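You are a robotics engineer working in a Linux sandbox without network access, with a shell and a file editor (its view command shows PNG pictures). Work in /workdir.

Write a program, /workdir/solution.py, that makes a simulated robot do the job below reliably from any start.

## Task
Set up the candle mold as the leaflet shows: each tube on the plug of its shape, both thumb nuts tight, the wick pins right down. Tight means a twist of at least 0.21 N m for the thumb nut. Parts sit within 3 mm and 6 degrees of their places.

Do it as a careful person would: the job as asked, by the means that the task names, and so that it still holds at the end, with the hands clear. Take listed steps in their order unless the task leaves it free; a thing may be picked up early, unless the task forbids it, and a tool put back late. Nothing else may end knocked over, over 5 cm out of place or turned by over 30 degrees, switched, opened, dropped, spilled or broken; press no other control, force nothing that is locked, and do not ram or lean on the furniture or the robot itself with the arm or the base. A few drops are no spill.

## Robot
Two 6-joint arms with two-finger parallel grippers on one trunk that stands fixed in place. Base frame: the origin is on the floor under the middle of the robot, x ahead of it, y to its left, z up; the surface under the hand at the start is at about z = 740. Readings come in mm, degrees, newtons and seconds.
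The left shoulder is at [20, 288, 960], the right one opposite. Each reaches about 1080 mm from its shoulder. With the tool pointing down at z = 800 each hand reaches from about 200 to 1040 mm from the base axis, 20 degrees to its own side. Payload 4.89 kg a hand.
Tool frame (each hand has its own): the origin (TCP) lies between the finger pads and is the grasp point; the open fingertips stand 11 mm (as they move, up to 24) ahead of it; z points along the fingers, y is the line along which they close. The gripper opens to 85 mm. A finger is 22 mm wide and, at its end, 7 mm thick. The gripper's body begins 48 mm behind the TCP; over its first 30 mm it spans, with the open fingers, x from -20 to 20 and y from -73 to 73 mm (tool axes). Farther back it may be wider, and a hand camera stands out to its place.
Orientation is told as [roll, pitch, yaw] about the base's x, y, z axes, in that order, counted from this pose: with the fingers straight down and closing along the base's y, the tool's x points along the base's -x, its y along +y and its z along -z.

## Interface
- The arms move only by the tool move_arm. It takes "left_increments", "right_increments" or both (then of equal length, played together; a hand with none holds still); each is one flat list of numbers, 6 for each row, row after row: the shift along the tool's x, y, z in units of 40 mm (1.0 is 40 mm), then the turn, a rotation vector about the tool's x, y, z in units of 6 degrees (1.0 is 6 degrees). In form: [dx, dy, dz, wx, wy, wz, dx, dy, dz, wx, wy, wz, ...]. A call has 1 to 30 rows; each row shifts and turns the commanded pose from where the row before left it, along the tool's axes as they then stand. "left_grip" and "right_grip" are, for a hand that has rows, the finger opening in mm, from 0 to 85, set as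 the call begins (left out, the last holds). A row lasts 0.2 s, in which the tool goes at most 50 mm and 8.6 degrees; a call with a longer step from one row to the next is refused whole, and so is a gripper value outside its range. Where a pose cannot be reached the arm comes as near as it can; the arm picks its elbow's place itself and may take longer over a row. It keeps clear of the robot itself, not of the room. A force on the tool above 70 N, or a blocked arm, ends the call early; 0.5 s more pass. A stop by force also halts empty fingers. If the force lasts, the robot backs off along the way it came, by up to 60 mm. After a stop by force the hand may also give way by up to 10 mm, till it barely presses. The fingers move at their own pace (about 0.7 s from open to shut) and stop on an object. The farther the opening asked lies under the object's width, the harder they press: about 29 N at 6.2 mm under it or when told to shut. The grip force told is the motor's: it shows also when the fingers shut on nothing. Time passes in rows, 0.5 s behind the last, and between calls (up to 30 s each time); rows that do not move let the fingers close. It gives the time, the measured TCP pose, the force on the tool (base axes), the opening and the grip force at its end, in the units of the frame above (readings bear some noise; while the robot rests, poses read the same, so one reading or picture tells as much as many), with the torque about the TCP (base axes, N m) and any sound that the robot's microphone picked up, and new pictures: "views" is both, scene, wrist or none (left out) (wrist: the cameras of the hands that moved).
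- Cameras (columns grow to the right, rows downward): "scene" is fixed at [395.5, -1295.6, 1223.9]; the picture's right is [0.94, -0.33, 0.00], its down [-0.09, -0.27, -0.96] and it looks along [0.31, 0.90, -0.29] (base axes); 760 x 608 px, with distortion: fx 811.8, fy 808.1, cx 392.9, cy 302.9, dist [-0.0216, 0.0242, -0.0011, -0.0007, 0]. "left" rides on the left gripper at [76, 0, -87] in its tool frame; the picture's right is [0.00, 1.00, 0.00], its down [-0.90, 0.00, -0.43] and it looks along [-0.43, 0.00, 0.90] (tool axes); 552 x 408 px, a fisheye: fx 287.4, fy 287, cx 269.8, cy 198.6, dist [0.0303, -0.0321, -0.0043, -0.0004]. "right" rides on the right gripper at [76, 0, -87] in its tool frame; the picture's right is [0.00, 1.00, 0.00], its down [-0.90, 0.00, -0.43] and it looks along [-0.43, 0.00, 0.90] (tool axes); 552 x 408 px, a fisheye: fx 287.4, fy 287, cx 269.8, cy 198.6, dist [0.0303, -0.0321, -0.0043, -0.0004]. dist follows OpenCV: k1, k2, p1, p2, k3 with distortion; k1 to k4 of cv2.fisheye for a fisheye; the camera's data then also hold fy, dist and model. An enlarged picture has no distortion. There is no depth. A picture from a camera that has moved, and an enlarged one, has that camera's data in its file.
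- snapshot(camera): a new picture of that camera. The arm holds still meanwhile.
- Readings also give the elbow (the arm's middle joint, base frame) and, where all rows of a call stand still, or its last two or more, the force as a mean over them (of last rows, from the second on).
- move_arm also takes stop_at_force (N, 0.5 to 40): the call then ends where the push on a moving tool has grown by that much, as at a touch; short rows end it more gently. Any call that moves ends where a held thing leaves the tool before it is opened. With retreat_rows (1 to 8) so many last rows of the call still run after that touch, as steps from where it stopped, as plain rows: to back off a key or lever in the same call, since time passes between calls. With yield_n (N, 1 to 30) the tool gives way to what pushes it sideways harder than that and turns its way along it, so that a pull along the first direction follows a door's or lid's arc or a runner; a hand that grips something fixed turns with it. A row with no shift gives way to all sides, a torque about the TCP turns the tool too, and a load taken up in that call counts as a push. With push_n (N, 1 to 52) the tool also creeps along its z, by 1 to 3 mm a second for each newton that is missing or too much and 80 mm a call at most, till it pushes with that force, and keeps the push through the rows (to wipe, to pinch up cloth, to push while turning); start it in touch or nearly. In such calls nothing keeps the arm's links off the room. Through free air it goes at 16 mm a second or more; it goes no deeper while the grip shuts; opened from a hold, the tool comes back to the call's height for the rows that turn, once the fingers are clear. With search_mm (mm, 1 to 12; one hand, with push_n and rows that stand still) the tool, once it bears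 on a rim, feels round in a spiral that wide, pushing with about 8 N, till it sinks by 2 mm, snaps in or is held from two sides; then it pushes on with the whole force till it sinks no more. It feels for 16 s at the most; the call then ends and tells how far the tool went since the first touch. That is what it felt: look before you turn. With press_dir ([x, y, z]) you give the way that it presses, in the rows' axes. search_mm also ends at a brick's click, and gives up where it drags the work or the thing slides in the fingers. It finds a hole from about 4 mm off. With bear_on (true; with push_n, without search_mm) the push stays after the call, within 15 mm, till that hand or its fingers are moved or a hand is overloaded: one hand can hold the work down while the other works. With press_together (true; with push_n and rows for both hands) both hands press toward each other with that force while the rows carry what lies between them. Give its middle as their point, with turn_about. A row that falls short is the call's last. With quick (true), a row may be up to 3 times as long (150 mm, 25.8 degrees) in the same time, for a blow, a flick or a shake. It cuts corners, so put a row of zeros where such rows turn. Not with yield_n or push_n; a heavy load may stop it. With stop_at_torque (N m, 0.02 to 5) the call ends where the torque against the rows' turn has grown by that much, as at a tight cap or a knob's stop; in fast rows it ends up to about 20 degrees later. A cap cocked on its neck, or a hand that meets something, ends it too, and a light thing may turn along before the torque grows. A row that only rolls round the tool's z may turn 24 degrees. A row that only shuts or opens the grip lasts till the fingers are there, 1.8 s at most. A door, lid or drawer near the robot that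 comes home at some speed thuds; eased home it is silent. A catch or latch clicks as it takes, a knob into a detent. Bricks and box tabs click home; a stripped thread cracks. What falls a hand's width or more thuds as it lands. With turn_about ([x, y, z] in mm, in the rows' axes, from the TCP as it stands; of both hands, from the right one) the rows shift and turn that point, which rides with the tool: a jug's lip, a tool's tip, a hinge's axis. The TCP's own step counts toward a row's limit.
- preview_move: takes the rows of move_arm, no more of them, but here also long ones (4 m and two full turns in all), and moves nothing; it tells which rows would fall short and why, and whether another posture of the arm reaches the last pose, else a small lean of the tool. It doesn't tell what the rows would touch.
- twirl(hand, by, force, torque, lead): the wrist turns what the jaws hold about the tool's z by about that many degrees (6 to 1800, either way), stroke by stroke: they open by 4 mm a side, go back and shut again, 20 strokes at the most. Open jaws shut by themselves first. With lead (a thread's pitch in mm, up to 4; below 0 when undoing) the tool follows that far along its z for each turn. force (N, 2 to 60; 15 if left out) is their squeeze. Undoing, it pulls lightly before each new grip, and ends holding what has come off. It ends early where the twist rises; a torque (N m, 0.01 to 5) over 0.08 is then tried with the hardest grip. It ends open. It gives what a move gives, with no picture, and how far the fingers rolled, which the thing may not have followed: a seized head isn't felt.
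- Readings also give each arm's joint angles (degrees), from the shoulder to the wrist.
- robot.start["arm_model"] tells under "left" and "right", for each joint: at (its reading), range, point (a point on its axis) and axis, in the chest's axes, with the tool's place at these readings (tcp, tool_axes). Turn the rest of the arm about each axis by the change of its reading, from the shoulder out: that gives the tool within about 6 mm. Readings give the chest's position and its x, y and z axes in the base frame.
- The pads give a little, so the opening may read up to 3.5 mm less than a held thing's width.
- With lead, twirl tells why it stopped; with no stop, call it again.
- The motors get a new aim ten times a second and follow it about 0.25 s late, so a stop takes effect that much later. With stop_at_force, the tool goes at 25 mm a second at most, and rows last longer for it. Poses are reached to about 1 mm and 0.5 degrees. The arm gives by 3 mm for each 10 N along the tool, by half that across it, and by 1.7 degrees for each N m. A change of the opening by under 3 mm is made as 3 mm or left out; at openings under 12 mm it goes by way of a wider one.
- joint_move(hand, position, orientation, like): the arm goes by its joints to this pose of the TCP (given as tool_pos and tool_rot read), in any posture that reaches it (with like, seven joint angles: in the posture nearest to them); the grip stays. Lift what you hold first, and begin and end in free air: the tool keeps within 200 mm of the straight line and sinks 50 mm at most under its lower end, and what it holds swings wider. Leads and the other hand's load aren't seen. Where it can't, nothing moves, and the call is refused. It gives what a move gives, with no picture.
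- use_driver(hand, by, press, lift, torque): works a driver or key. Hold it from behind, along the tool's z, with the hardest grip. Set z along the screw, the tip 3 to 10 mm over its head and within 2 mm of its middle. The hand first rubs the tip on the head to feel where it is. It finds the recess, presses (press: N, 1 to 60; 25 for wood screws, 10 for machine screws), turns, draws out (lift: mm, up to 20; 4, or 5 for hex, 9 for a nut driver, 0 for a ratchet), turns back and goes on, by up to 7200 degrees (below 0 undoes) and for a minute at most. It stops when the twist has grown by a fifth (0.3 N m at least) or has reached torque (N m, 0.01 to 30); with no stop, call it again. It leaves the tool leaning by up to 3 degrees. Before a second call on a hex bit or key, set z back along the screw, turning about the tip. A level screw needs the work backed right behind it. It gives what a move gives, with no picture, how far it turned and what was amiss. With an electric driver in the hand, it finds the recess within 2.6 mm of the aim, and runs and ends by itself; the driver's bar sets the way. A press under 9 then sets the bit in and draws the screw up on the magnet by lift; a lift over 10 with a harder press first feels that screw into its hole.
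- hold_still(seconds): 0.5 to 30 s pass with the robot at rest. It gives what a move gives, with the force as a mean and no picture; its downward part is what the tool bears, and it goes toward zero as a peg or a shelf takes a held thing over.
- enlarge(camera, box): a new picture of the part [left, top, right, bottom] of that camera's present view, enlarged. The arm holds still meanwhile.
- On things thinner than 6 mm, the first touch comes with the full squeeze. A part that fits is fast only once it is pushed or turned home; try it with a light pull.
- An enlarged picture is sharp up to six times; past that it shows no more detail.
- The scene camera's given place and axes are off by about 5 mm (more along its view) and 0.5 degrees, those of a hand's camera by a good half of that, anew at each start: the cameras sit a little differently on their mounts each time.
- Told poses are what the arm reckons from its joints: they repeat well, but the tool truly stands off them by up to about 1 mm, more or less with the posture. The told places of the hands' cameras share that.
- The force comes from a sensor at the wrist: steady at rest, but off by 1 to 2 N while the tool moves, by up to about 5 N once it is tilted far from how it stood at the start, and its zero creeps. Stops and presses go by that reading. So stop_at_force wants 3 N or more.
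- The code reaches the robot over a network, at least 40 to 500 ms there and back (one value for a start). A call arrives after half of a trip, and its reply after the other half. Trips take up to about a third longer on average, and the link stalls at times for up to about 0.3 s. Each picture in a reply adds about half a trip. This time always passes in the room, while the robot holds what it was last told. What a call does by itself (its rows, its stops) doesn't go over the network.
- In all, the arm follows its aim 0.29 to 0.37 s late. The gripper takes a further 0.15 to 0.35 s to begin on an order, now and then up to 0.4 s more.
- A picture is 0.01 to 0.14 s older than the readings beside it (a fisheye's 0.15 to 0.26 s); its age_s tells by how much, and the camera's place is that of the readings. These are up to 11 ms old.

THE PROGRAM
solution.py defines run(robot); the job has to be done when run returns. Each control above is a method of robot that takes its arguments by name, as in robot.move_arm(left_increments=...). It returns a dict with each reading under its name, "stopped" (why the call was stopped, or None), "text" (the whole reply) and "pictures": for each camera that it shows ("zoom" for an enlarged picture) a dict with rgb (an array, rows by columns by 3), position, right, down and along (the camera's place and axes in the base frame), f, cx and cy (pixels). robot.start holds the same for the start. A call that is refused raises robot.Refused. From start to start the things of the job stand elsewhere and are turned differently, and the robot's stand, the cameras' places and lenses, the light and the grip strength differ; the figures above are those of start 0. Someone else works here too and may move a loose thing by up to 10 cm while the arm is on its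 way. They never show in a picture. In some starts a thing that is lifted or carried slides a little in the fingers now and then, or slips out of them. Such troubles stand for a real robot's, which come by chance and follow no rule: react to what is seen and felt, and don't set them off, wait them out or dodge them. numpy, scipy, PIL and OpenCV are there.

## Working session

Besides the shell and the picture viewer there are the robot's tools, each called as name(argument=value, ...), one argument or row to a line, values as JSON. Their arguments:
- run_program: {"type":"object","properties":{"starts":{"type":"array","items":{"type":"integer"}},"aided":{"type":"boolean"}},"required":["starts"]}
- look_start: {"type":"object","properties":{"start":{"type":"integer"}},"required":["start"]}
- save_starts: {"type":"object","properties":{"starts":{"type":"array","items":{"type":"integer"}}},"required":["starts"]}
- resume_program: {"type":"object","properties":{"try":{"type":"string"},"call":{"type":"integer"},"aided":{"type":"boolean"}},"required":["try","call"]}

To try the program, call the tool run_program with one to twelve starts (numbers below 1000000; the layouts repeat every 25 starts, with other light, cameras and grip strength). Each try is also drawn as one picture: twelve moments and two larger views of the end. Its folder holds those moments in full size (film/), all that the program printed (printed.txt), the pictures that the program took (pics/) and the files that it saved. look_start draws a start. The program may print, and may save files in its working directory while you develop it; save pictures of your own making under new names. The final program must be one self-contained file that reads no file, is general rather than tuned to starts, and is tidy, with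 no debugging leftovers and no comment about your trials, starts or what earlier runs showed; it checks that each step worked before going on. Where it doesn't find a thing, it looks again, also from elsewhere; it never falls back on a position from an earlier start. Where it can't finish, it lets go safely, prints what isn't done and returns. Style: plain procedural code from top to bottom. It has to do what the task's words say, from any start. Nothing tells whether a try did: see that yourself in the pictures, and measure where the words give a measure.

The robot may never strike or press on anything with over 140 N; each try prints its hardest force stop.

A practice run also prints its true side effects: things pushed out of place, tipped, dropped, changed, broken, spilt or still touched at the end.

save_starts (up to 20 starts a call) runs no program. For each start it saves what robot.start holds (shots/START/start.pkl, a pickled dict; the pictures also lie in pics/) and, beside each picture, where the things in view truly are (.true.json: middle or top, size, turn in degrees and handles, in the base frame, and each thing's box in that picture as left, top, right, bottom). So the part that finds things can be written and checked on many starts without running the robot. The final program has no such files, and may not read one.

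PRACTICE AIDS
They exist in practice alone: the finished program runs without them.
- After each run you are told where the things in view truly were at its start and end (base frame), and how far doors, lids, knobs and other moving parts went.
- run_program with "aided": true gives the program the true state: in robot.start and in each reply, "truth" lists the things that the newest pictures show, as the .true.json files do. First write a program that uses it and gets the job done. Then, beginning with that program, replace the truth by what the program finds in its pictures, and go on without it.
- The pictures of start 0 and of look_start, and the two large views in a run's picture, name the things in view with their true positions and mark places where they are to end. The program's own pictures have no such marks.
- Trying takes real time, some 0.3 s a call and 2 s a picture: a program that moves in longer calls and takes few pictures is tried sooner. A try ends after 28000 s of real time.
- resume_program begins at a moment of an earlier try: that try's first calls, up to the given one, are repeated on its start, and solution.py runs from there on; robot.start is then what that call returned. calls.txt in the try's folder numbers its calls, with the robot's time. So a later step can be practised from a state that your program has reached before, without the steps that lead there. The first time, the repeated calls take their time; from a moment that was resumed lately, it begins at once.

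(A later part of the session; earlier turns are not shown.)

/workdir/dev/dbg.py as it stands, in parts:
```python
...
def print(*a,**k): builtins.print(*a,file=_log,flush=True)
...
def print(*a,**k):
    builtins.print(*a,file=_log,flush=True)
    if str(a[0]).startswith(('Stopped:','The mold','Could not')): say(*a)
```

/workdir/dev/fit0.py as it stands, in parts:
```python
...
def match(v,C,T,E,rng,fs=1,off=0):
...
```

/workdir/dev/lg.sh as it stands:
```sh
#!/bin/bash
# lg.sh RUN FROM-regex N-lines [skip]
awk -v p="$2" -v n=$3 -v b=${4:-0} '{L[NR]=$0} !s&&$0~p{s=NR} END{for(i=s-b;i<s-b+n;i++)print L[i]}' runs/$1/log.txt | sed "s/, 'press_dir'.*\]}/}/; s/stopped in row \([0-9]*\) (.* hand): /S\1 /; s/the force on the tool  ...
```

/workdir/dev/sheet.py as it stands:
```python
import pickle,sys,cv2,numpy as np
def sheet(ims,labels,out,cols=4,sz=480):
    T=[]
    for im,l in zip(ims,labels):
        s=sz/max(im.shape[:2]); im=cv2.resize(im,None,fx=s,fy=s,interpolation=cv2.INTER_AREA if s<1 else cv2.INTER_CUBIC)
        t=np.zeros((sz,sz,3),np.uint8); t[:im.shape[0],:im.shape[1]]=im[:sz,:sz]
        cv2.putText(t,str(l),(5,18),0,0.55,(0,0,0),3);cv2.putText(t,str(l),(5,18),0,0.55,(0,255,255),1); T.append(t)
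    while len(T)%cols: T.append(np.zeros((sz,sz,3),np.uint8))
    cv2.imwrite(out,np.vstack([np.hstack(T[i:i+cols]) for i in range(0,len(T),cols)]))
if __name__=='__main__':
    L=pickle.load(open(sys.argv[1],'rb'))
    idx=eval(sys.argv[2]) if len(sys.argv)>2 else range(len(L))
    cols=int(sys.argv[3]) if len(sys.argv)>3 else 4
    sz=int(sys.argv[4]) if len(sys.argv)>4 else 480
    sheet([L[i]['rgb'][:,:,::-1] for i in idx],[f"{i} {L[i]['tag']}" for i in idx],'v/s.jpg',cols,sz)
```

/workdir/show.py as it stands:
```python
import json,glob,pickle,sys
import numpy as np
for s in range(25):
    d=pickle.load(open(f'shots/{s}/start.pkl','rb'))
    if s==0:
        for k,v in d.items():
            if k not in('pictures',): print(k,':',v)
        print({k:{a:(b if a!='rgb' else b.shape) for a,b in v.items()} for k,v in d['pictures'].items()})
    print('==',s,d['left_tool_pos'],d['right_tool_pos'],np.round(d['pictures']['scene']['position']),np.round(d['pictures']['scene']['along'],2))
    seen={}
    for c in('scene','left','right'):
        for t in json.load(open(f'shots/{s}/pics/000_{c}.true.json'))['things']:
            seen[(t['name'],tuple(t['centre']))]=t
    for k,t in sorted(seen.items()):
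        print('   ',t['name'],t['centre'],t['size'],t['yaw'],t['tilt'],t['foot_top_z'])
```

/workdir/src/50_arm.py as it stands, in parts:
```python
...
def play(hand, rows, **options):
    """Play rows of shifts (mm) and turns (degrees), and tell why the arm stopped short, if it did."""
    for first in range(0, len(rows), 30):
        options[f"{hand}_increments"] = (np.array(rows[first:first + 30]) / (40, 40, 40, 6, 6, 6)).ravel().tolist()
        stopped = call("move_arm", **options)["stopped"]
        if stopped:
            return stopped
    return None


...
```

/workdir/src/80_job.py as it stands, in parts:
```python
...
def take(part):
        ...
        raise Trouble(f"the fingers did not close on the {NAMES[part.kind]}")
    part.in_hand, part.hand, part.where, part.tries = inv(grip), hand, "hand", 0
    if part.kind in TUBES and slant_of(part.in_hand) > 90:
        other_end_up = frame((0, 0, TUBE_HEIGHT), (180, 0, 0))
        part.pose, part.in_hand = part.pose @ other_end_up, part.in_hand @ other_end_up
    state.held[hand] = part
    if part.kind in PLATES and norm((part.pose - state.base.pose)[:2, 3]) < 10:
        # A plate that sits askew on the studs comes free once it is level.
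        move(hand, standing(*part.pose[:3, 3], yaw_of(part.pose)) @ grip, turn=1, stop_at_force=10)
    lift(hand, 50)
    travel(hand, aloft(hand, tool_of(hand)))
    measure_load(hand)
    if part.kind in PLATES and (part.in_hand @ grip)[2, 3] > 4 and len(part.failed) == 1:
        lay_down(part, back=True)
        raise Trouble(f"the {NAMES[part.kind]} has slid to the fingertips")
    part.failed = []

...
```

```bash
cd /workdir && dev/lg.sh 040_start5 'DROP' 90 0; echo; dev/lg.sh 040_start10 'held thing left' 16 12
```

```text
 TROUBLE t142 n45 DROP seal 0.8
 t143 right {'right_grip': 12.0} [686.5, -240.5, 923.9] F [-0.5, -0.3, -0.5] M [0.04, -0.08, 0.0] gap 12.0 0.0 
== mark 48 seal t=146 real=203
 found seal:table[686. -199. 768. -178. -1. -3.] round:table hex:table square:table bar:table nut:table nut:table pin:table pin:table pin:table
seal grip 46.3 right 58.0 [695.55 -200.17 777.97 177.82 30.74 175.89]
 fit#351 seal pics[23, 24] share 0.56 [685.05 -197.89 771.94 179.35 0.02 176.78] d [-1.08 -1.53 -3.64 1.23 0.73 -179.78]
seal grip 44.8 right 58.0 [675.44 -197.46 781.52 179.25 -29.98 177.15]
 t236 right {'right_grip': 0.0} [674.7, -197.3, 782.8] F [-0.4, -1.0, 2.1] M [-0.07, -0.04, -0.06] gap 43.5 34.9 
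 fit#410 seal pics[25] share 0.56 [684.6 -198.15 916.77 179.73 0.16 176.9 ] d [-0.53 -0.82 1.43 0.63 -0.16 -0.32]
 in hand [-14.3 -0.61 4.47 0.78 -30.16 -0.35] gap 43.5 33.9
 fit#417 seal pics[26] share 0.43 [538.17 0.25 1069.44 -7.02 89.52 82.99] d [0.56 2.44 0.25 -0.01 -0.48 -0.06]
 t271 left {'left_grip': 0.0} [538.2, 17.0, 1111.1] F [-0.1, 2.1, -0.3] M [0.11, 0.0, -0.64] gap 41.1 33.8 
 t273 right {'right_grip': 85.0} [538.7, -11.2, 1060.3] F [1.2, 0.1, -0.7] M [0.04, 0.06, 0.12] gap 85.2 0.1 
 fit#422 seal pics[27] share 0.43 [538.63 0.73 1069.6 -1.89 89.73 87.94] d [-0.72 -0.58 0.85 0. 0.33 -0.08]
 in hand [17.35 0.43 40.68 179.92 -45.33 0.11] gap 43.2 35.2
 spot [563.63 158.87 756.26 180. -45.33 90.08] [564. 200. 740. 0. 0. 90.]
 t296 left {'saf': 4} [563.5, 159.7, 764.2] F [0.8, -0.3, 1.3] M [-0.16, 0.05, 0.09] gap 43.2 35.1 S4 
 t298 left {'left_grip': 70.0} [563.5, 159.7, 764.2] F [0.8, -0.8, 1.6] M [-0.13, 0.1, 0.08] gap 69.9 0.0 
seal grip 3.7 right 58.0 [563.83 200.84 768.55 -179.93 -0.13 -89.95]
 t313 right {'right_grip': 83.0} [563.7, 200.8, 914.1] F [-0.2, -1.1, -0.6] M [0.15, -0.03, 0.0] gap 85.2 0.1 
 fit#436 seal pics[28] share 0.75 [563.28 200.55 739.93 -0.01 0.11 -89.54] d [-0.22 0.59 -7.92 -0.08 0.24 -179.59]
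seal grip 3.7 right 58.0 [563.29 200.52 760.63 179.99 0.11 -89.54]
 t328 right {'right_grip': 0.0} [563.3, 200.6, 763.3] F [-1.6, -2.2, 5.9] M [0.08, 0.07, -0.04] gap 43.5 34.6 
 t335 right {'saf': 8} [563.3, 199.8, 881.1] F [0.4, -0.8, -0.8] M [0.11, 0.08, -0.04] gap 24.0 2.1 S8 the held thing left the tool; the commanded pose is now the me
 TROUBLE t335 n97 S8 the held thing left the tool; the commanded pose is now the measured one
 t336 right {'right_grip': 36.0} [563.3, 199.7, 881.0] F [0.0, -0.5, -0.9] M [0.08, 0.01, -0.03] gap 36.0 0.1 
== mark 100 seal t=340 real=428
 found seal:table round:table hex:table square:table bar:table nut:table nut:table pin:table pin:table pin:lost
seal grip 6.2 right 58.0 [564.99 222.11 760.21 -179.61 0.47 -89.69]
 fit#655 seal pics[35, 36] share 0.85 [564.62 199.82 739.72 -0.01 0.08 -89.55] d [2.46 -0.63 0.39 -0.4 -0.39 0.14]
 t432 right {'right_grip': 0.0} [565.0, 220.4, 763.9] F [-1.0, -1.9, 7.8] M [0.02, -0.02, -0.03] gap 0.0 26.2 
 t434 right {'right_grip': 70.0} [564.9, 220.2, 763.7] F [-0.7, -0.9, -0.1] M [0.13, -0.07, -0.03] gap 69.9 0.1 
 TROUBLE t434 n125 the fingers did not close on the seal
== mark 127 seal t=440 real=519
seal grip 6.5 left 58.0 [564.78 179.79 760.39 -179.99 -0.08 90.45]
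 fit#666 seal pics[37, 38] share 0.01 [565.12 200.18 745.35 -179.82 -1.07 89.53] d [-0.37 0.5 5.63 -179.83 -0.98 179.08]
 TROUBLE t452 n132 the seal is not where it was seen
== mark 134 seal t=461 real=548
 found seal:table round:table hex:table square:table bar:table nut:table nut:table pin:table pin:table pin:table
seal grip 6.5 left 58.0 [638.86 210.41 761.2 -179.33 -0.27 93.44]
 fit#1415 seal pics[45, 46] share 0.94 [637.23 230.15 740.24 -0. 0.21 -86.55] d [0.3 -0.2 -0.35 0.67 -0.06 0.01]
 t552 left {'left_grip': 0.0} [638.7, 210.2, 762.3] F [-0.2, 0.6, 4.8] M [-0.03, -0.11, 0.1] gap 43.5 32.4 
 fit#1421 seal pics[47] share 0.56 [637.55 230.1 897.56 0.12 -2.28 -86.66] d [0.15 1.03 -6.84 0.13 -2.58 -0.17]
 in hand [19.85 0.77 27.54 -179.88 2.58 -179.84] gap 43.5 32.5
 fit#1429 base pics[48] share 0.84 [654.26 -170.62 740.01 0.04 -0.03 2.72] d [-1.63 2.13 0.01 0.04 -0.03 0.01]
 fit#1431 seal pics[49] share 0.78 [655.47 -170.09 878.95 -0.19 0.06 2.95] d [1.95 1.37 -0.06 -0.01 -0.06 0. ]
 in hand [17.89 1.79 27.51 -179.89 2.64 -179.84] gap 43.5 32.0
 hover [-0.52 -0.06 138.24 -0.23 0.09 0.24]
 t587 left {'saf': 5} [673.0, -171.6, 898.1] F [-0.3, 0.0, -1.2] M [0.0, -0.1, 0.02] gap 43.5 32.7 S2 
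 t593 left {'push_n': 4} [672.5, -173.8, 895.6] F [1.0, -7.3, 2.5] M [-0.22, -0.04, 0.03] gap 49.5 34.6 
 t595 left {'saf': 5} [672.6, -174.5, 874.6] F [2.1, -6.0, -4.3] M [-0.12, -0.04, -0.29] gap 48.9 34.5 S3 
 t601 left {'push_n': 4} [673.1, -173.0, 871.7] F [3.2, -6.9, 1.4] M [-0.14, -0.14, -0.55] gap 48.3 34.5 
 t602 left {'saf': 5} [673.1, -173.2, 870.7] F [1.1, -4.7, -3.0] M [-0.13, -0.03, -0.34] gap 48.0 34.4 S2 
 t608 left {'push_n': 4} [673.5, -172.3, 865.3] F [0.6, -4.4, 0.2] M [-0.07, -0.05, -0.56] gap 48.0 32.7 
 t610 left {'saf': 5} [673.4, -172.0, 861.9] F [3.1, -3.6, -6.6] M [-0.02, -0.12, -0.38] gap 47.1 32.8 S1 
 t613 left {'push_n': 4} [671.3, -169.5, 870.3] F [0.0, 0.1, 0.5] M [0.0, -0.02, 0.0] gap 0.0 26.9 S11 the held thing left the tool; the commanded pose is now the me
 t617 left {'saf': 5} [671.2, -169.6, 796.4] F [-0.4, 0.3, 2.0] M [0.03, -0.04, 0.01] gap 0.0 26.9 S9 
 TROUBLE t617 n183 the seal left the fingers
 t620 left {'left_grip': 12.0} [671.1, -169.6, 796.6] F [-0.2, 0.0, 1.3] M [-0.01, -0.01, 0.02] gap 12.0 0.1 
== mark 186 seal t=624 real=705
 found seal:table round:table hex:table square:table bar:table nut:table nut:table pin:table pin:table pin:table
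seal grip 7.6 right 58.0 [655.67 -170.63 775.56 179.65 -0.12 -175.84]
 fit#1614 seal pics[56] share 0.79 [655.3 -170.13 756.39 0.05 -0.08 4.21] d [-0.3 0.41 1.53 -0.3 -0.19 0.06]
 t709 right {'right_grip': 0.0} [655.0, -169.8, 777.0] F [-2.7, -0.7, 0.7] M [0.2, -0.42, 0.06] gap 57.9 34.3 
 t721 right {'right_grip': 66.0} [668.1, -163.9, 926.0] F [-0.5, -0.7, 0.0] M [0.11, -0.04, 0.0] gap 66.3 0.0 
 t722 right {'right_grip': 0.0} [668.1, -163.9, 925.9] F [-0.8, -0.8, 0.1] M [0.13, -0.09, -0.01] gap 0.0 26.7 
 TROUBLE t722 n213 DROP seal 1.0
 t724 right {'right_grip': 12.0} [668.1, -163.9, 925.9] F [-0.4, -0.6, 0.0] M [0.09, -0.03, -0.01] gap 12.0 0.1 
== mark 216 seal t=727 real=783
 found seal:lost round:table hex:table square:table bar:table nut:table nut:table pin:table pin:table pin:table
 TROUBLE t764 n229 a seal is not to be seen
== mark 231 seal t=780 real=829
 found seal:table[659. -77. 767. -77. 1. -177.] round:table hex:table square:table bar:table nut:table nut:table pin:table pin:table pin:table
 TROUBLE t823 n245 the seal is out of reach
== mark 247 seal t=839 real=877
 found seal:table[660. -86. 768. 103. 0. -178.] round:table hex:table square:table bar:table nut:table nut:table pin:table pin:table pin:table
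 TROUBLE t880 n261 the seal is out of reach
== mark 263 seal t=900 real=926
 found seal:table[660. -87. 769. -103. -0. 2.] round:table hex:table square:table bar:table nut:table nut:table pin:table pin:table pin:table
 TROUBLE t942 n277 the seal is out of reach
== mark 279 seal t=963 real=976
 found seal:table[660. -87. 768. -103. -0. 2.] round:table hex:table square:table bar:table nut:table nut:table pin:table pin:table pin:table
 TROUBLE t1004 n293 the seal is out of reach
== mark 295 seal t=1024 real=1028
 found seal:table[659. -79. 767. 77. -0. 2.] round:table hex:table square:table bar:table nut:table nut:table pin:table pin:table pin:lost
 TROUBLE t1067 n309 the seal is out of reach





seal grip 45.2 right 58.0 [716.52 -52.76 782.11 179.36 -29.76 -82.22]
 fit#346 seal pics[23, 24] share 0.57 [719.94 -83.23 771.78 179.8 0.07 -82.41] d [-0.32 -0.47 0.62 0.35 0.17 179.87]
seal grip 45.4 right 58.0 [715.96 -53.12 781.4 179.77 -29.93 -82.29]
 t235 right {'right_grip': 0.0} [715.6, -52.3, 783.1] F [-2.0, 1.9, 4.6] M [0.25, 0.04, 0.06] gap 43.6 35.9 
 fit#408 seal pics[25] share 0.53 [720.49 -83.65 915.43 179.91 -0.47 -82.15] d [0.34 0.24 2.03 -0.09 0.57 -0.05]
 in hand [20.81 0.18 25.42 -0.06 -29.43 -0.05] gap 43.6 34.0
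 fit#412 seal pics[26] share 0.46 [538.72 -3.03 1068.84 23.27 89.61 112.74] d [1.16 1.7 -3.03 0.53 -0.36 0.15]
 t268 left {'left_grip': 0.0} [539.2, 14.7, 1060.9] F [-0.3, -0.3, 2.8] M [0.19, -0.01, -0.42] gap 41.2 34.7 
 t270 right {'right_grip': 85.0} [539.6, -12.0, 1101.6] F [1.4, 1.7, -0.1] M [-0.2, 0.13, 0.06] gap 85.2 0.1 
 fit#417 seal pics[27] share 0.50 [538.66 -2.33 1068.93 53.77 89.82 143.08] d [-0.54 0.45 0.65 0.26 0.09 0. ]
 in hand [-18.02 -0.34 5.6 -179.75 -45.09 -0. ] gap 43.2 36.2
 spot [564.26 14.76 756.72 179.65 -45.09 90.25] [564. 6. 740. 0. 0. 90.]
 t284 left {} [558.5, 14.8, 961.0] F [-0.1, 0.7, 0.0] M [-0.1, -0.01, 0.04] gap 0.0 23.4 S11 the held thing left the tool; the commanded pose is now the measured one
 TROUBLE t284 n83 S11 the held thing left the tool; the commanded pose is now the measured one
 t287 left {'left_grip': 12.0} [558.6, 14.4, 961.1] F [0.3, 1.0, -0.1] M [-0.14, 0.04, 0.05] gap 12.0 0.0 
== mark 86 seal t=288 real=382
```

View /workdir/runs/040_start1/film.png

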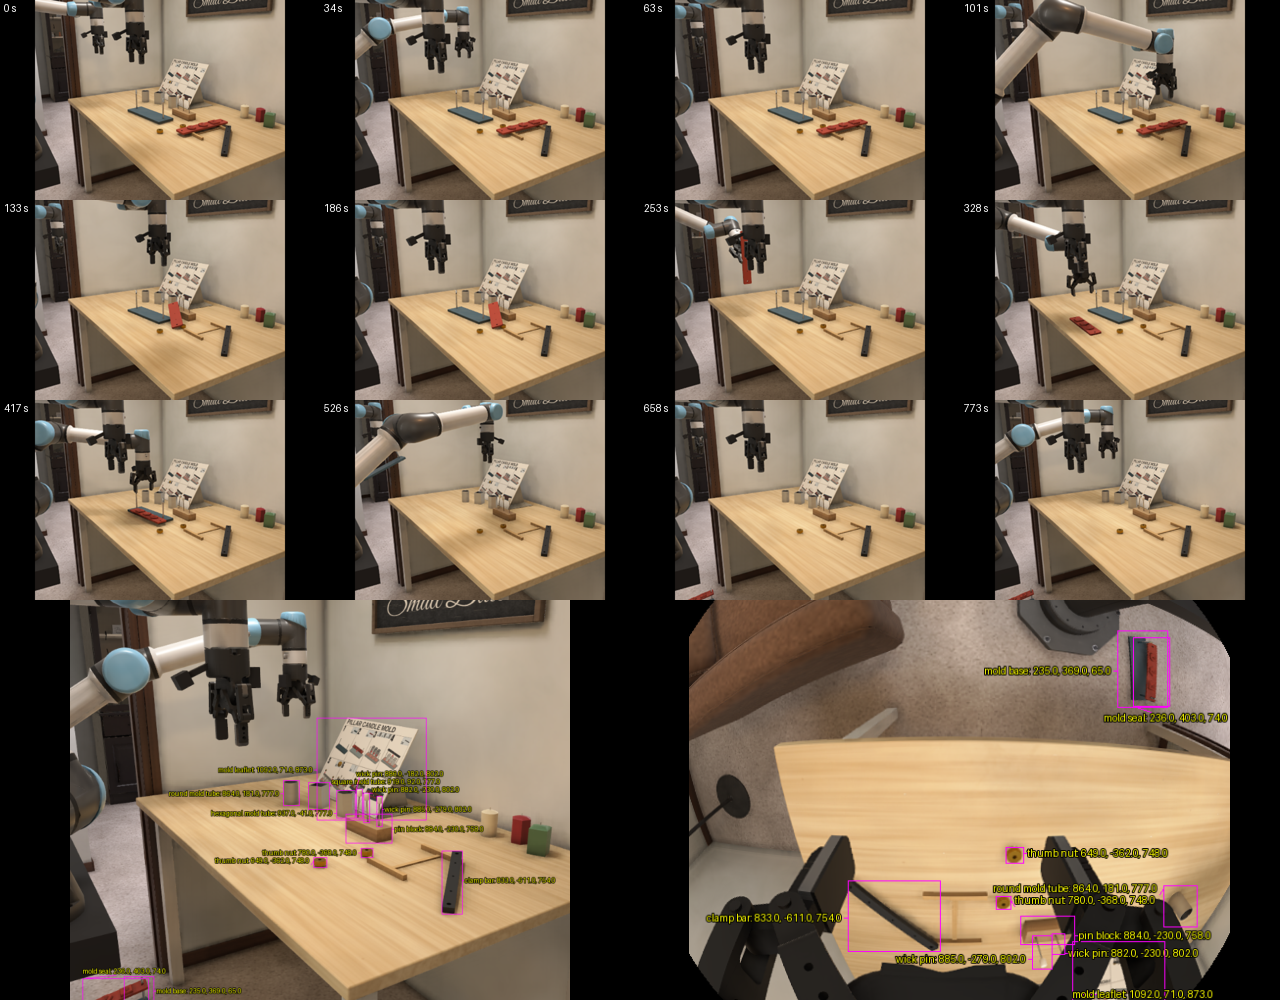

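```bash
cd /workdir && cat dev/show.py | head -30; for r in runs/036_* runs/040_*; do echo -n "$r: "; grep -E "^ +fit#[0-9]+ (seal|bar) " $r/log.txt | awk '{k=$2; if(!(k in s)){s[k]=1; printf "%s ", $0}}' | sed 's/fit#[0-9]* //g; s/pics\[[0-9, ]*\] share [0-9.]* //g; s/ d \[[^]]*\]//g; s/  */ /g'; echo; done
```

```text
import sys;sys.path.insert(0,'/workdir/dev')
from data import *
from sheet import sheet
ims=[];lab=[]
for a in sys.argv[1:]:
    r,ns=a.split(':');L=log(r)
    for n in eval('['+ns+']'):
        ims.append(getpic(L,n)[0]['rgb'][:,:,::-1]);lab.append(f'{r[-2:]} p{n}')
sheet(ims,lab,'/workdir/v/s.jpg',min(3,len(ims)),540)
runs/036_start68:  seal [ 671.91 -374.14 748.76 -0.98 -3.52 16.83] bar [ 785.87 -504.86 739.84 0.52 0.04 0.3 ] 
runs/036_start69:  seal [ 773.09 -335.14 753.95 0.21 0.12 -172.58] bar [ 758.56 -417.99 753.77 -0.21 -0.3 8.08] 
runs/036_start70:  seal [ 818.71 -432.05 752.21 -0.02 4.81 -175.02] 
runs/036_start71:  seal [ 940.77 -279.25 754.16 0.08 -0.05 -8.61] bar [ 753.17 -457.93 740.16 0.3 -0.05 137.16] 
runs/036_start72:  seal [ 745.5 -459.42 754.1 -0.14 -0.12 18.2 ] bar [ 750.26 -592.84 747.55 -0.85 -3.14 39.94] 
runs/036_start73:  seal [ 697.94 -227.41 750.87 -0. 4.38 150.08] bar [ 751.08 -522.53 740.04 0.1 -0.09 73.57] 
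runs/036_start74:  seal [ 819.55 -544.96 739.75 -0.13 -0. -2.16] bar [ 847.48 -422.66 753.88 -0.01 0.06 20.6 ] 
runs/036_start75:  seal [ 802.36 -381.68 754.12 -0.05 -0.07 -4.49] bar [ 825.71 -479.88 753.97 0. 0.07 173.99] 
runs/036_start76:  seal [ 845.01 -439.97 754.06 -0.13 -0.09 -0.06] 
runs/036_start77:  seal [ 927.42 -423.4 754.01 0.14 -0.01 169.55] bar [ 858.22 -564.44 739.74 0.37 -0.02 172.17] 
runs/036_start78:  seal [ 842.74 -413.23 754.12 -0.03 -0.03 -2.14] bar [ 869.25 -620.3 740.17 -0.64 -0.2 -0.52] 
runs/036_start79:  seal [ 804.65 -361.74 751.46 -22.73 -0.08 -12.73] bar [ 798.85 -457.64 753.96 -0.19 -0.21 4.73] 
runs/040_start0:  seal [ 803.23 -381.82 754.47 -0.06 -0.12 -4.51] bar [ 826.57 -479.83 754.35 0.95 0.05 174.04] 
runs/040_start1:  seal [ 844.03 -439.19 754.39 -0.22 -0.07 -0.01] 
runs/040_start10:  seal [ 802.9 -376.45 753.92 0.03 -0.04 177. ] bar [ 906.04 -540.58 749.24 0.22 -3.75 156.97] 
runs/040_start15:  seal [ 923.19 -380.68 754.18 -0.19 -0.05 -6.33] bar [ 811.15 -493.67 740.3 -0.76 -0.06 14. ] 
runs/040_start20:  seal [ 819.79 -432.14 751.85 0.02 4.93 -175.18] bar [ 942.44 -525.28 753.97 -0.38 -0.11 4.14] 
runs/040_start22:  seal [ 745.78 -459.89 753.72 0.02 -0.13 18.39] bar [ 750.78 -593. 747.5 -0.82 -3.13 40.23] 
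runs/040_start23:  seal [ 697.87 -227.27 751.05 0.07 4.57 150.1 ] 
runs/040_start3:  seal [ 843.8 -412.92 753.69 -0.08 -0.11 -2.23] bar [ 869.97 -620.17 740.04 0.08 -0.04 -0.63] 
runs/040_start4:  seal [ 804.42 -361.36 750.63 -22.65 -0.07 -12.7 ] bar [ 798.69 -457.01 753.47 -0.56 -0.19 4.87] 
runs/040_start5:  seal [ 820.71 -462.36 753.98 0.03 -0.08 -3.85] 
runs/040_start8:  seal [ 709.33 -360.88 753.78 -0.33 -0.09 -0.84] bar [ 999.52 -481.97 740.24 1.64 0.25 111.33] 
runs/040_start9:  seal [ 990.65 -416.38 740.09 -0.11 -0.14 90.42] bar [ 625.08 -381.5 739.92 -0.03 -0.04 72.84] 
```

```bash
cd /workdir && cat > dev/slips.py <<'E'
import re,glob,sys,collections
import numpy as np
cnt=collections.Counter();lost=collections.defaultdict(list);slides=collections.defaultdict(list)
for r in sorted(glob.glob('runs/0[2-9][0-9]_start*')):
    if r[5:8]<sys.argv[1]: continue
    try: L=open(r+'/log.txt').read().split('\n')
    except: continue
    if 'DROP' in '\n'.join(L) and len(sys.argv)<3: continue
    kind=None
    for i,l in enumerate(L):
        m=re.match(r'(\w+) grip ',l)
        if m: kind=m[1];
        if re.search(r"_grip': 0.0\}",l) and kind and 'clamp' not in kind: cnt[kind]+=1
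        if l.startswith('== mark') and 'clamp' in l: kind='clamp'
        if 'TROUBLE' in l and ('held thing left' in l or 'left the fingers' in l): lost[kind].append(r[5:])
        if l.startswith('  in hand') and kind:
            m=re.search(r' d \[(.*)\]',L[i-1])
            if m:
                d=np.array(m[1].split(),float)
                if abs(d[2])>3.0 and kind!='pin': slides[kind].append((r[5:],d[2]))
for k in cnt: print(k,cnt[k],'lost',lost[k],'\n   slides',slides[k])
E
python3 dev/slips.py 025
```

```text
bar 30 lost ['034_start61', '036_start71'] 
   slides []
round 33 lost ['034_start61', '036_start77'] 
   slides []
hex 35 lost ['033_start51', '033_start51'] 
   slides [('034_start61', np.float64(-6.76)), ('036_start69', np.float64(-6.28)), ('036_start72', np.float64(-7.59))]
square 33 lost ['036_start72', '036_start78'] 
   slides [('026_start7', np.float64(-5.95)), ('034_start56', np.float64(-3.06)), ('036_start73', np.float64(-3.15)), ('036_start77', np.float64(-7.23)), ('036_start78', np.float64(-4.78))]
nut 64 lost ['026_start1', '036_start72', '036_start79'] 
   slides []
pin 102 lost [] 
   slides []
seal 5 lost ['034_start58', '036_start70', '036_start73', '036_start73', '036_start73', '036_start73', '036_start76', '036_start78', '036_start78', '036_start79'] 
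   slides [('034_start58', np.float64(-5.31)), ('036_start76', np.float64(-3.82)), ('036_start79', np.float64(-9.92))]
```

```bash
cd /workdir && for r in runs/040_start{0,3,4,8,9,10,15,20} runs/037* runs/038* runs/039*; do echo $r; awk '/^== mark/{k=$4} k=="seal"&&/  hover/{p=1} p{print} /  touch/{p=0}' $r/log.txt | sed "s/, 'press_dir'.*\]}/}/; s/stopped in row \([0-9]*\) (.* hand): /S\1 /; s/the force on the tool changed.*//; s/move_arm //; s/stop_at_force/saf/; s/  */ /g; s/\[ /[/g" | cut -c1-125; done
```

```text
runs/040_start0
 hover [-0.6 0.1 139.08 0.13 -0.17 0.06]
 t414 left {'saf': 5} [766.8, -42.8, 897.6] F [1.7, 1.4, -1.1] M [-0.28, 0.19, 0.02] gap 44.1 29.1 S2 
 t420 left {'push_n': 4} [766.7, -43.3, 897.2] F [0.7, 1.9, 2.3] M [-0.33, 0.19, -0.01] gap 44.1 28.4 
 t421 left {'saf': 5} [766.4, -43.4, 896.2] F [1.3, 0.7, -1.4] M [-0.11, 0.16, 0.0] gap 55.2 29.2 S2 
 t427 left {'push_n': 4} [767.4, -43.2, 878.7] F [1.2, 1.0, -1.4] M [-0.21, 0.18, 0.04] gap 58.0 29.1 
 t429 left {'saf': 5} [767.5, -43.3, 871.1] F [0.3, 1.0, 1.2] M [-0.09, 0.15, 0.04] gap 58.0 29.1 S2 
 t435 left {'push_n': 4} [767.3, -43.6, 857.2] F [0.5, 1.1, -1.3] M [-0.18, 0.12, 0.07] gap 58.0 28.9 
 t439 left {'saf': 5} [767.3, -43.8, 779.9] F [0.8, 1.1, -0.1] M [-0.3, 0.06, 0.04] gap 58.0 28.5 S9 
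 touch True [0.54 0.17 14.18 -0.17 -0.16 -0.14]
runs/040_start3
 hover [-0.32 -0.15 138.85 0.03 -0.08 -0.27]
 t325 right {'saf': 5} [697.3, -143.7, 893.2] F [0.1, 0.2, -2.4] M [-0.03, -0.03, 0.03] gap 55.6 33.3 S2 
 t331 right {'push_n': 4} [697.9, -142.9, 872.7] F [-0.2, -1.3, -1.1] M [0.07, 0.04, 0.17] gap 58.0 32.8 
 t333 right {'saf': 5} [697.8, -143.2, 861.6] F [0.5, -0.4, -2.2] M [0.04, 0.03, 0.03] gap 58.0 32.9 S2 
 t339 right {'push_n': 4} [697.8, -143.3, 843.8] F [0.6, -1.3, -0.9] M [0.03, 0.07, 0.17] gap 58.0 32.4 
 t343 right {'saf': 5} [697.8, -143.1, 779.3] F [0.9, -1.5, -3.1] M [-0.01, -0.13, 0.14] gap 58.0 32.9 S8 
 touch True [-0.25 0.44 16.52 -0.18 0.12 -0.17]
runs/040_start4
 hover [0.09 -0.08 138.66 0.26 0.03 -0.14]
 t240 right {'saf': 5} [742.2, -41.9, 892.3] F [2.1, 0.2, -0.9] M [-0.02, 0.04, 0.02] gap 43.2 37.1 S2 
 t246 right {'push_n': 4} [742.0, -42.0, 876.9] F [0.9, -2.5, -1.7] M [0.04, 0.25, 0.1] gap 58.0 38.1 
 t247 right {'saf': 5} [742.1, -42.1, 866.0] F [1.0, 0.0, -1.1] M [-0.01, 0.14, 0.02] gap 58.0 37.2 S3 
 t253 right {'push_n': 4} [741.8, -42.2, 853.2] F [1.1, -2.7, -0.7] M [-0.02, 0.15, 0.12] gap 58.0 37.6 
 t254 right {'saf': 5} [741.5, -42.3, 850.6] F [0.4, -0.4, -2.0] M [0.05, 0.06, 0.01] gap 58.0 38.0 S2 
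 t260 right {'push_n': 4} [742.0, -42.3, 831.8] F [1.9, -3.1, -1.0] M [0.12, 0.19, 0.07] gap 58.0 37.9 
 t263 right {'saf': 5} [741.8, -42.3, 776.1] F [0.5, -0.4, -1.5] M [0.03, 0.06, 0.02] gap 58.0 37.5 S7 
 touch True [0.04 -0.56 14.46 -0.14 -0.07 -0.14]
runs/040_start8
 hover [0.48 -0.34 139.32 -0.04 -0.14 0.22]
 t236 right {'saf': 5} [736.6, -48.8, 894.1] F [0.0, 0.1, -2.7] M [-0.03, -0.04, 0.0] gap 56.4 20.0 S2 
 t241 right {'push_n': 4} [736.9, -48.9, 869.8] F [-0.7, -1.3, 0.8] M [0.08, -0.28, -0.1] gap 58.0 19.8 
 t246 right {'saf': 5} [735.5, -48.1, 778.4] F [-0.2, -0.3, -1.6] M [0.04, -0.08, -0.02] gap 58.0 20.0 S10 
 touch True [-0.12 0.55 14.07 -0.04 -0.54 0.12]
runs/040_start9
 hover [0.29 0.64 139.28 -0.09 -0.2 179.81]
 t266 right {'saf': 5} [714.0, -110.2, 894.8] F [-0.6, -0.2, -0.8] M [-0.01, -0.12, -0.01] gap 54.0 39.4 S2 
 t272 right {'push_n': 4} [714.1, -110.9, 879.5] F [-0.3, -0.2, -1.4] M [0.01, -0.07, 0.01] gap 58.1 37.2 
 t278 right {'saf': 5} [713.8, -110.8, 778.1] F [-0.2, 0.1, -1.6] M [-0.04, -0.08, -0.02] gap 58.1 37.9 S11 
 touch True [-0.32 -0.02 13.95 -0.1 0.2 179.91]
runs/040_start10
 hover [0.17 -0.25 138.98 -0.18 -0.22 -0.18]
 t591 right {'saf': 5} [755.7, -41.9, 894.8] F [0.3, -0.7, -2.3] M [0.13, 0.07, -0.01] gap 43.6 35.3 S2 
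 t597 right {'push_n': 4} [755.9, -42.1, 876.5] F [-1.5, -0.6, -1.3] M [0.09, 0.04, 0.05] gap 58.0 35.7 
 t598 right {'saf': 5} [756.0, -42.1, 867.8] F [0.0, -0.1, -2.7] M [0.07, 0.05, 0.0] gap 58.0 35.5 S2 
 t605 right {'push_n': 4} [756.0, -42.4, 853.2] F [-0.4, -0.6, -2.1] M [0.08, 0.07, 0.06] gap 58.0 35.4 
 t609 right {'saf': 5} [755.9, -41.8, 777.8] F [-0.2, -0.5, -1.3] M [0.08, 0.01, 0.03] gap 58.0 35.9 S8 
 touch True [0.11 0.54 14.52 -0.08 -0.32 -0.08]
runs/040_start15
 hover [-0.01 -0.16 139.01 0.09 -0.07 179.73]
 t427 right {'saf': 5} [797.5, -15.4, 892.5] F [0.6, 0.0, -1.0] M [-0.02, 0.03, -0.02] gap 43.6 31.8 S2 
 t433 right {'push_n': 4} [797.7, -16.0, 871.1] F [0.9, 1.3, -2.4] M [0.03, 0.04, 0.18] gap 58.0 32.9 
 t434 right {'saf': 5} [797.3, -15.8, 865.1] F [0.5, 1.2, -1.8] M [-0.06, 0.03, 0.12] gap 58.0 33.2 S2 
 t440 right {'push_n': 4} [797.6, -15.6, 844.6] F [1.0, 0.8, -2.0] M [-0.04, 0.12, 0.03] gap 58.0 33.6 
 t444 right {'saf': 5} [797.4, -15.2, 775.2] F [0.6, -0.4, -1.9] M [0.06, 0.1, 0.02] gap 58.0 32.9 S8 
 touch True [-0.61 0.67 13.61 0.19 -0.37 179.73]
runs/040_start20
 hover [-0.06 -0.4 139.13 0.28 -0.17 0. ]
 t466 right {'saf': 5} [774.6, -145.7, 892.1] F [0.7, -0.2, -1.9] M [0.02, 0.06, -0.03] gap 56.3 28.9 S2 
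 t472 right {'push_n': 4} [774.5, -146.0, 875.4] F [0.0, -0.2, -1.0] M [0.02, 0.0, -0.01] gap 57.9 29.5 
 t474 right {'saf': 5} [774.4, -145.9, 863.3] F [0.5, 0.3, -1.6] M [-0.05, 0.06, -0.02] gap 57.9 29.2 S3 
 t480 right {'push_n': 4} [774.2, -146.1, 848.8] F [-0.3, -0.2, -1.3] M [0.02, -0.06, -0.02] gap 57.9 29.0 
 t485 right {'saf': 5} [774.6, -146.2, 775.9] F [0.1, -0.3, 1.0] M [0.24, 0.1, -0.03] gap 57.9 29.0 S8 
 touch True [0.3 0.06 13.4 0.08 0.33 0.3 ]
runs/037_start73
 hover [-0.08 -0.35 138.79 0.12 0.07 -0.25]
 t134 right {'saf': 5} [664.2, 59.1, 892.7] F [-0.3, 0.2, 0.8] M [-0.03, 0.03, 0.01] gap 45.1 23.6 S2 
 t140 right {'push_n': 4} [664.0, 58.6, 876.5] F [-0.7, 0.3, -1.0] M [0.0, 0.0, -0.01] gap 58.1 24.1 
 t141 right {'saf': 5} [664.0, 58.4, 866.2] F [-0.4, 0.3, 1.6] M [-0.05, 0.07, 0.03] gap 58.1 23.6 S3 
 t147 right {'push_n': 4} [663.8, 58.6, 854.8] F [-0.8, 0.2, -1.1] M [0.05, 0.02, 0.1] gap 58.1 23.9 
 touch True [0.03 -0.41 13.65 -0.18 -0.03 -0.05]
runs/038_start76
 hover [0.28 0.02 138.56 -0.07 -0.07 -0.06]
 t324 left {'saf': 5} [731.7, -107.5, 896.4] F [0.3, -0.3, -0.8] M [0.04, 0.05, 0.02] gap 56.0 43.7 S2 
 t330 left {'push_n': 4} [732.0, -107.7, 885.9] F [0.5, 0.0, 0.2] M [0.04, 0.09, 0.04] gap 58.0 43.5 
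 t332 left {'saf': 5} [732.0, -107.6, 869.6] F [0.1, -0.6, -0.5] M [0.14, 0.04, 0.04] gap 58.0 43.2 S3 
 t338 left {'push_n': 4} [732.1, -107.5, 860.4] F [0.5, -0.1, -0.6] M [0.03, 0.06, 0.02] gap 58.0 42.9 
 t342 left {'saf': 5} [732.0, -107.2, 778.4] F [-0.3, 0.3, -0.5] M [-0.08, 0.0, 0.06] gap 58.0 43.0 S9 
 touch True [-0.11 0.16 15.46 -0.07 0.03 -0.26]
runs/039_start70
 hover [-0.06 0.07 139.31 0.07 -0.17 179.77]
 t213 right {'saf': 5} [762.9, -92.2, 895.2] F [0.5, 0.3, -1.4] M [0.03, 0.05, 0.02] gap 42.8 41.2 S2 
 t219 right {'push_n': 4} [763.3, -93.1, 871.4] F [-0.1, 0.6, -2.0] M [-0.01, -0.01, 0.01] gap 58.0 41.0 
 t220 right {'saf': 5} [763.2, -92.7, 867.7] F [0.4, 0.2, -2.2] M [0.04, 0.07, 0.01] gap 58.0 41.0 S2 
 t226 right {'push_n': 4} [763.4, -92.9, 849.4] F [0.4, 0.6, -1.9] M [0.03, 0.08, 0.02] gap 58.0 40.9 
 touch True [0.41 0.88 13.74 0.07 0.03 179.97]
```

```bash
cd /workdir && python3 dev/draw.py 040_start3 "[354,357,367]"
```

```text
(no output)
```

View /workdir/v/s.jpg

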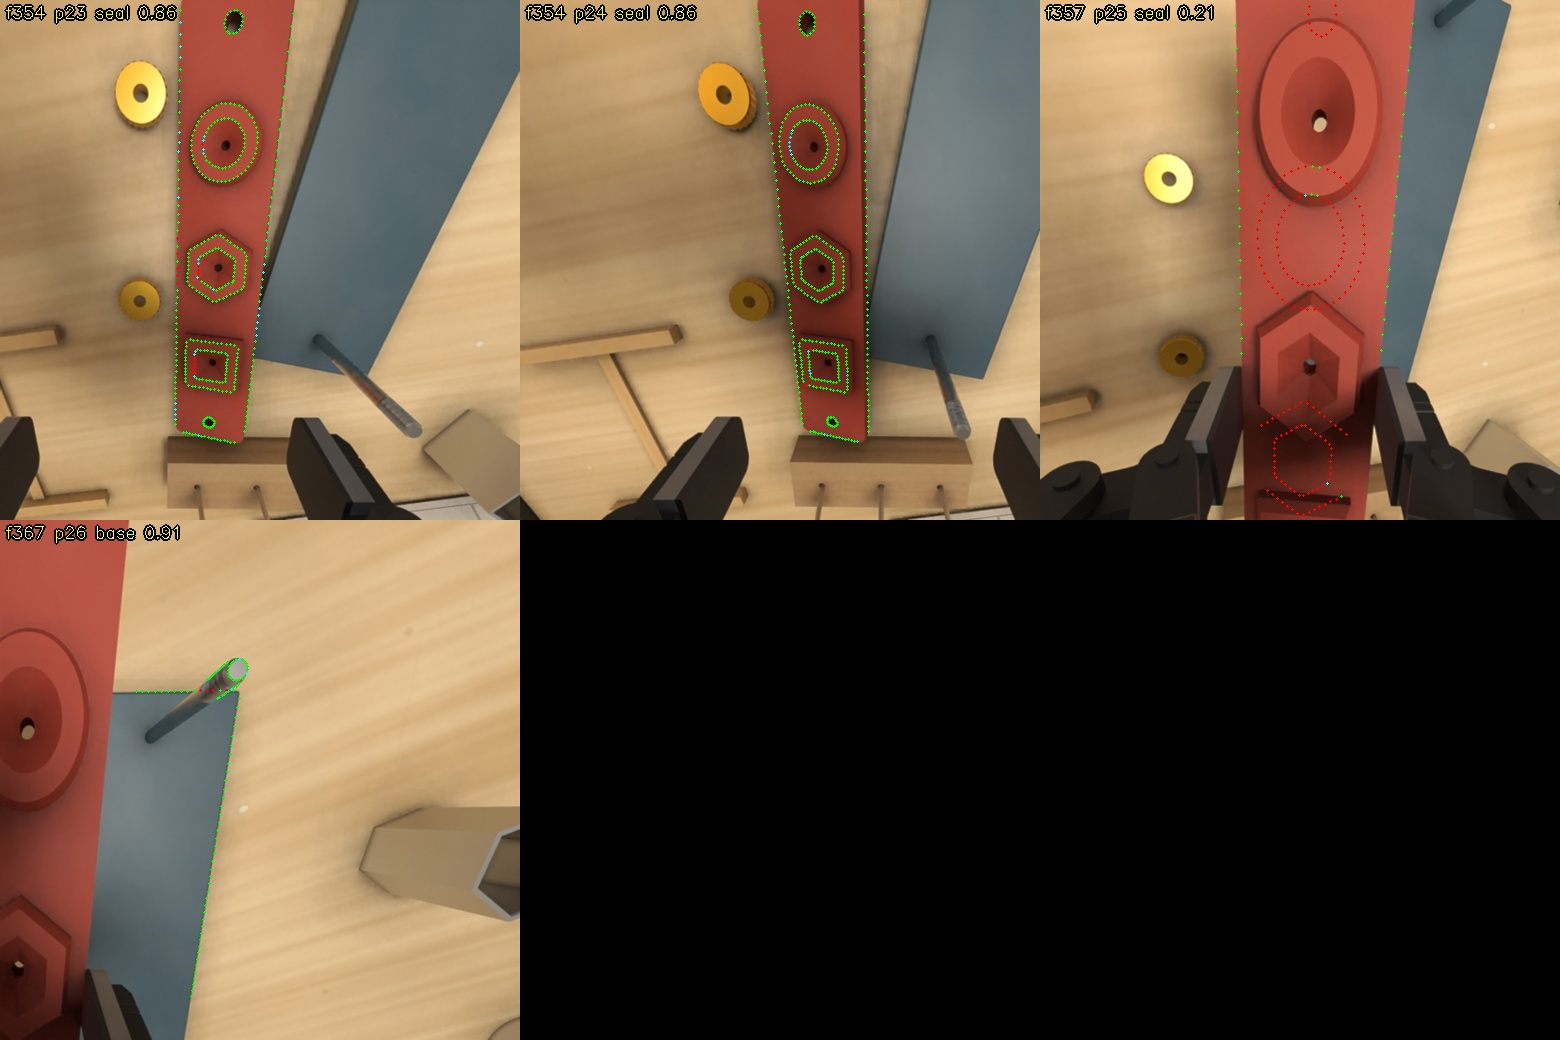

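```bash
cd /workdir && dev/lg.sh 040_start9 'held thing left' 22 6; cat dev/t_plate.py; cat dev/data.py | head -40
```

```text
 t425 left {'left_grip': 62.0} [627.0, -86.4, 831.1] F [0.6, -0.5, 0.4] M [0.07, 0.11, 0.02] gap 62.1 0.1 
 fit#438 square pics[43] share 0.87 [627.1 -87.81 764.3 0.04 -0.07 -15.24] d [-0.17 -0.3 0.33 -0.01 -0.07 0.25]
== mark 156 bar t=427 real=503
bar grip 3.3 right 24.0 [625.67 -382.01 765.23 -179.98 0.14 -107.13]
 fit#439 bar pics[44] share 0.94 [625.08 -381.5 739.92 -0.03 -0.04 72.84] d [0.25 0.72 1.06 -0.01 0.1 -0.04]
 t449 right {'right_grip': 0.0} [624.8, -381.5, 766.3] F [-0.3, -0.2, 0.5] M [0.04, -0.02, -0.03] gap 24.0 38.0 
 t452 right {} [624.8, -381.6, 816.5] F [-0.3, -0.4, 0.0] M [0.03, -0.02, -0.02] gap 0.0 26.9 S7 the held thing left the tool; the commanded pose is now the measured
 TROUBLE t452 n164 S7 the held thing left the tool; the commanded pose is now the measured one
 t453 right {'right_grip': 12.0} [624.8, -381.6, 816.5] F [-0.2, -0.5, 0.0] M [0.04, 0.0, -0.02] gap 11.9 0.1 
== mark 167 bar t=458 real=523
 found bar:lost nut:table nut:table pin:table pin:table pin:table
 TROUBLE t495 n180 a clamp bar is not to be seen
== mark 182 bar t=510 real=576
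 found bar:lost nut:table nut:table pin:table pin:table pin:lost
 TROUBLE t550 n196 a clamp bar is not to be seen
== mark 198 bar t=562 real=635
 found bar:lost nut:table nut:table pin:table pin:table pin:table
 TROUBLE t604 n212 a clamp bar is not to be seen
== mark 214 bar t=628 real=705
 found bar:lost nut:table nut:table pin:table pin:table pin:table
 TROUBLE t668 n228 a clamp bar is not to be seen
== mark 230 bar t=680 real=751
import sys,re,time;sys.path.insert(0,'/workdir/dev')
from data import *
load(globals())
np.set_printoptions(precision=1,suppress=True,linewidth=170)
def pr(T): return np.r_[T[:3,3], Rotation.from_matrix(T[:3,:3]).as_euler('xyz',degrees=True)]
kind=sys.argv[1]
for a in sys.argv[2:]:
    r,ns=a.split(':');L=log(r)
    for n in eval('['+ns+']'):
        views=[make_view(*getpic(L,i)) for i in range(n,n+6)]
        t=time.time()
        for spot in patches(views,kind,280,58 if kind=='seal' else 26,40,2):
            P=plate_over(views,kind,spot);out=''
            for flip in (np.eye(4),frame((0,0,8),(180,0,0)))[:1+(kind=='seal')]:
                m=recognise(views,kind,[[P@flip@standing(0,0,0,e) for e in (0,180)]])[0];out+=f' | {m.share:.2f} {pr(m.pose)}'
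            print(r[-2:],n,'%.1fs'%(time.time()-t),pr(P),out)
import os;os.environ["OMP_NUM_THREADS"]=os.environ["OPENBLAS_NUM_THREADS"]="1"
import json,pickle,glob,numpy as np,sys,os
np.set_printoptions(suppress=True,linewidth=200,precision=2)
AB={'mold base':'base','mold seal':'seal','clamp bar':'bar','parts rest':'rest','thumb nut':'nut','wick pin':'pin','hexagonal mold tube':'hex','round mold tube':'round','square mold tube':'square'}
def truth(s):
    seen={}
    for c in('scene','left','right'):
        for t in json.load(open(f'/workdir/shots/{s%25}/pics/000_{c}.true.json'))['things']:
            t['kind']=AB.get(t['name'],t['name']); seen[(t['name'],tuple(t['centre']))]=t
    return list(seen.values())
def survey(s):
    return pickle.load(open(glob.glob(f'/workdir/runs/00[67]_start{s}/log.pkl')[0],'rb'))
STARTS=[s for s in range(25) if s!=12]
def load(g):
    src=''.join(open(f).read() for f in sorted(glob.glob('/workdir/src/*.py')))
    open('/tmp/built.py','w').write(src)
    exec(compile(src,'/tmp/built.py','exec'),g)
import cv2
def log(run):
    return pickle.load(open(glob.glob(f'/workdir/runs/{run}*/log.pkl' if '_' not in run else f'/workdir/runs/{run}/log.pkl')[0],'rb'))
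def getpic(L,i):
    p,tool,gap,mount=L['pics'][i];p=dict(p);p['rgb']=cv2.imdecode(p['rgb'],1);return p,tool,gap,mount
```

```bash
cd /workdir && python3 dev/t_plate.py bar 040_start9:45,51,57,63; python3 dev/t_plate.py seal 040_start5:57,63,69,75; python3 dev/show.py 040_start9:44,45,46 040_start5:58,64,70
```

```text
t9 45 1.6s [ 627.9 -855.3  787.5 -110.7   23.9   20.8]  | 0.14 [ 608.6 -849.8  791.6  112.7  -21.6 -163.9]
t9 45 1.8s [ 874.4 -766.1  926.8   96.8   45.9  -15.9]  | 0.04 [ 873.9 -765.7  926.3  -97.   -46.   164.5]
t9 51 1.6s [ 639.6 -386.3  752.7  -41.3   -1.3   72.3]  | 0.45 [ 636.9 -385.6  748.3   40.9   -0.3 -107.6]
t9 51 1.9s [ 696.1 -792.9  772.6  -43.5  -25.1   18.4]  | 0.31 [ 696.  -792.8  772.4  -42.8  -26.    16.9]
t9 57 1.6s [ 641.4 -784.1  789.5  -19.1   85.   115.6]  | 0.08 [ 641.2 -780.   774.6    7.4   82.   142.2]
t9 57 1.8s [ 841.7 -694.   917.6  -25.2   39.7  -16.1]  | 0.05 [ 841.1 -690.6  916.    25.   -40.3  164.3]
t9 63 1.7s [ 789.1 -651.9  939.6  -88.2   44.5  -21.9]  | 0.05 [ 789.2 -652.   939.7   88.4  -44.4  157.9]
t9 63 1.9s [ 777.7 -656.7  930.2  -27.5   24.5    3.4]  | 0.04 [ 763.5 -657.7  934.8   27.1  -22.2 -175.5]
t5 57 2.2s [659.2 -79.5 765.1  15.8  -0.4   2.2]  | 0.17 [ 659.9  -87.   768.5  -12.8   -0.1 -176.2] | 0.20 [ 660.   -89.7  773.   163.5    0.8 -176. ]
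t5 57 2.9s [659.2 -79.5 764.9  15.5  -0.4   1.8]  | 0.17 [ 659.9  -87.   768.4  -12.8   -0.3 -176.2] | 0.20 [ 660.   -89.8  772.7  163.4    1.  -176. ]
t5 63 2.1s [658.1 -75.5 762.5  72.4   0.8   2.8]  | 0.50 [ 658.5  -77.2  766.5  -76.8    0.6 -177.5] | 0.41 [ 658.8  -85.   767.9  103.2    0.7 -177.5]
t5 63 2.7s [659.5 -78.6 769.   73.6  -0.1   2.4]  | 0.50 [ 658.5  -77.1  766.8  -76.8    0.7 -177.5] | 0.41 [ 658.7  -84.9  768.3 -103.2   -0.9    2.6]
t5 69 2.1s [658.1 -78.6 768.8  72.1  -0.7   2. ]  | 0.38 [659.9 -78.3 767.2  77.2  -0.2   2.4] | 0.54 [ 660.2  -85.9  768.5  102.8    0.  -177.5]
t5 69 2.7s [658.3 -78.6 768.8  71.9  -0.5   2. ]  | 0.38 [659.9 -78.3 767.1  77.2  -0.2   2.4] | 0.53 [ 660.2  -85.9  768.4 -102.8    0.     2.5]
t5 75 2.0s [659.7 -79.6 771.   71.6  -0.2   2.5]  | 0.43 [659.3 -79.1 766.6  77.   -0.3   2.5] | 0.56 [ 659.7  -86.9  768.7 -102.9   -0.1    2.5]
t5 75 2.6s [659.7 -79.5 771.   71.8  -0.3   2.5]  | 0.44 [ 659.2  -79.1  766.5  -77.     0.4 -177.6] | 0.56 [ 659.7  -86.9  768.6 -102.9   -0.1    2.5]
```

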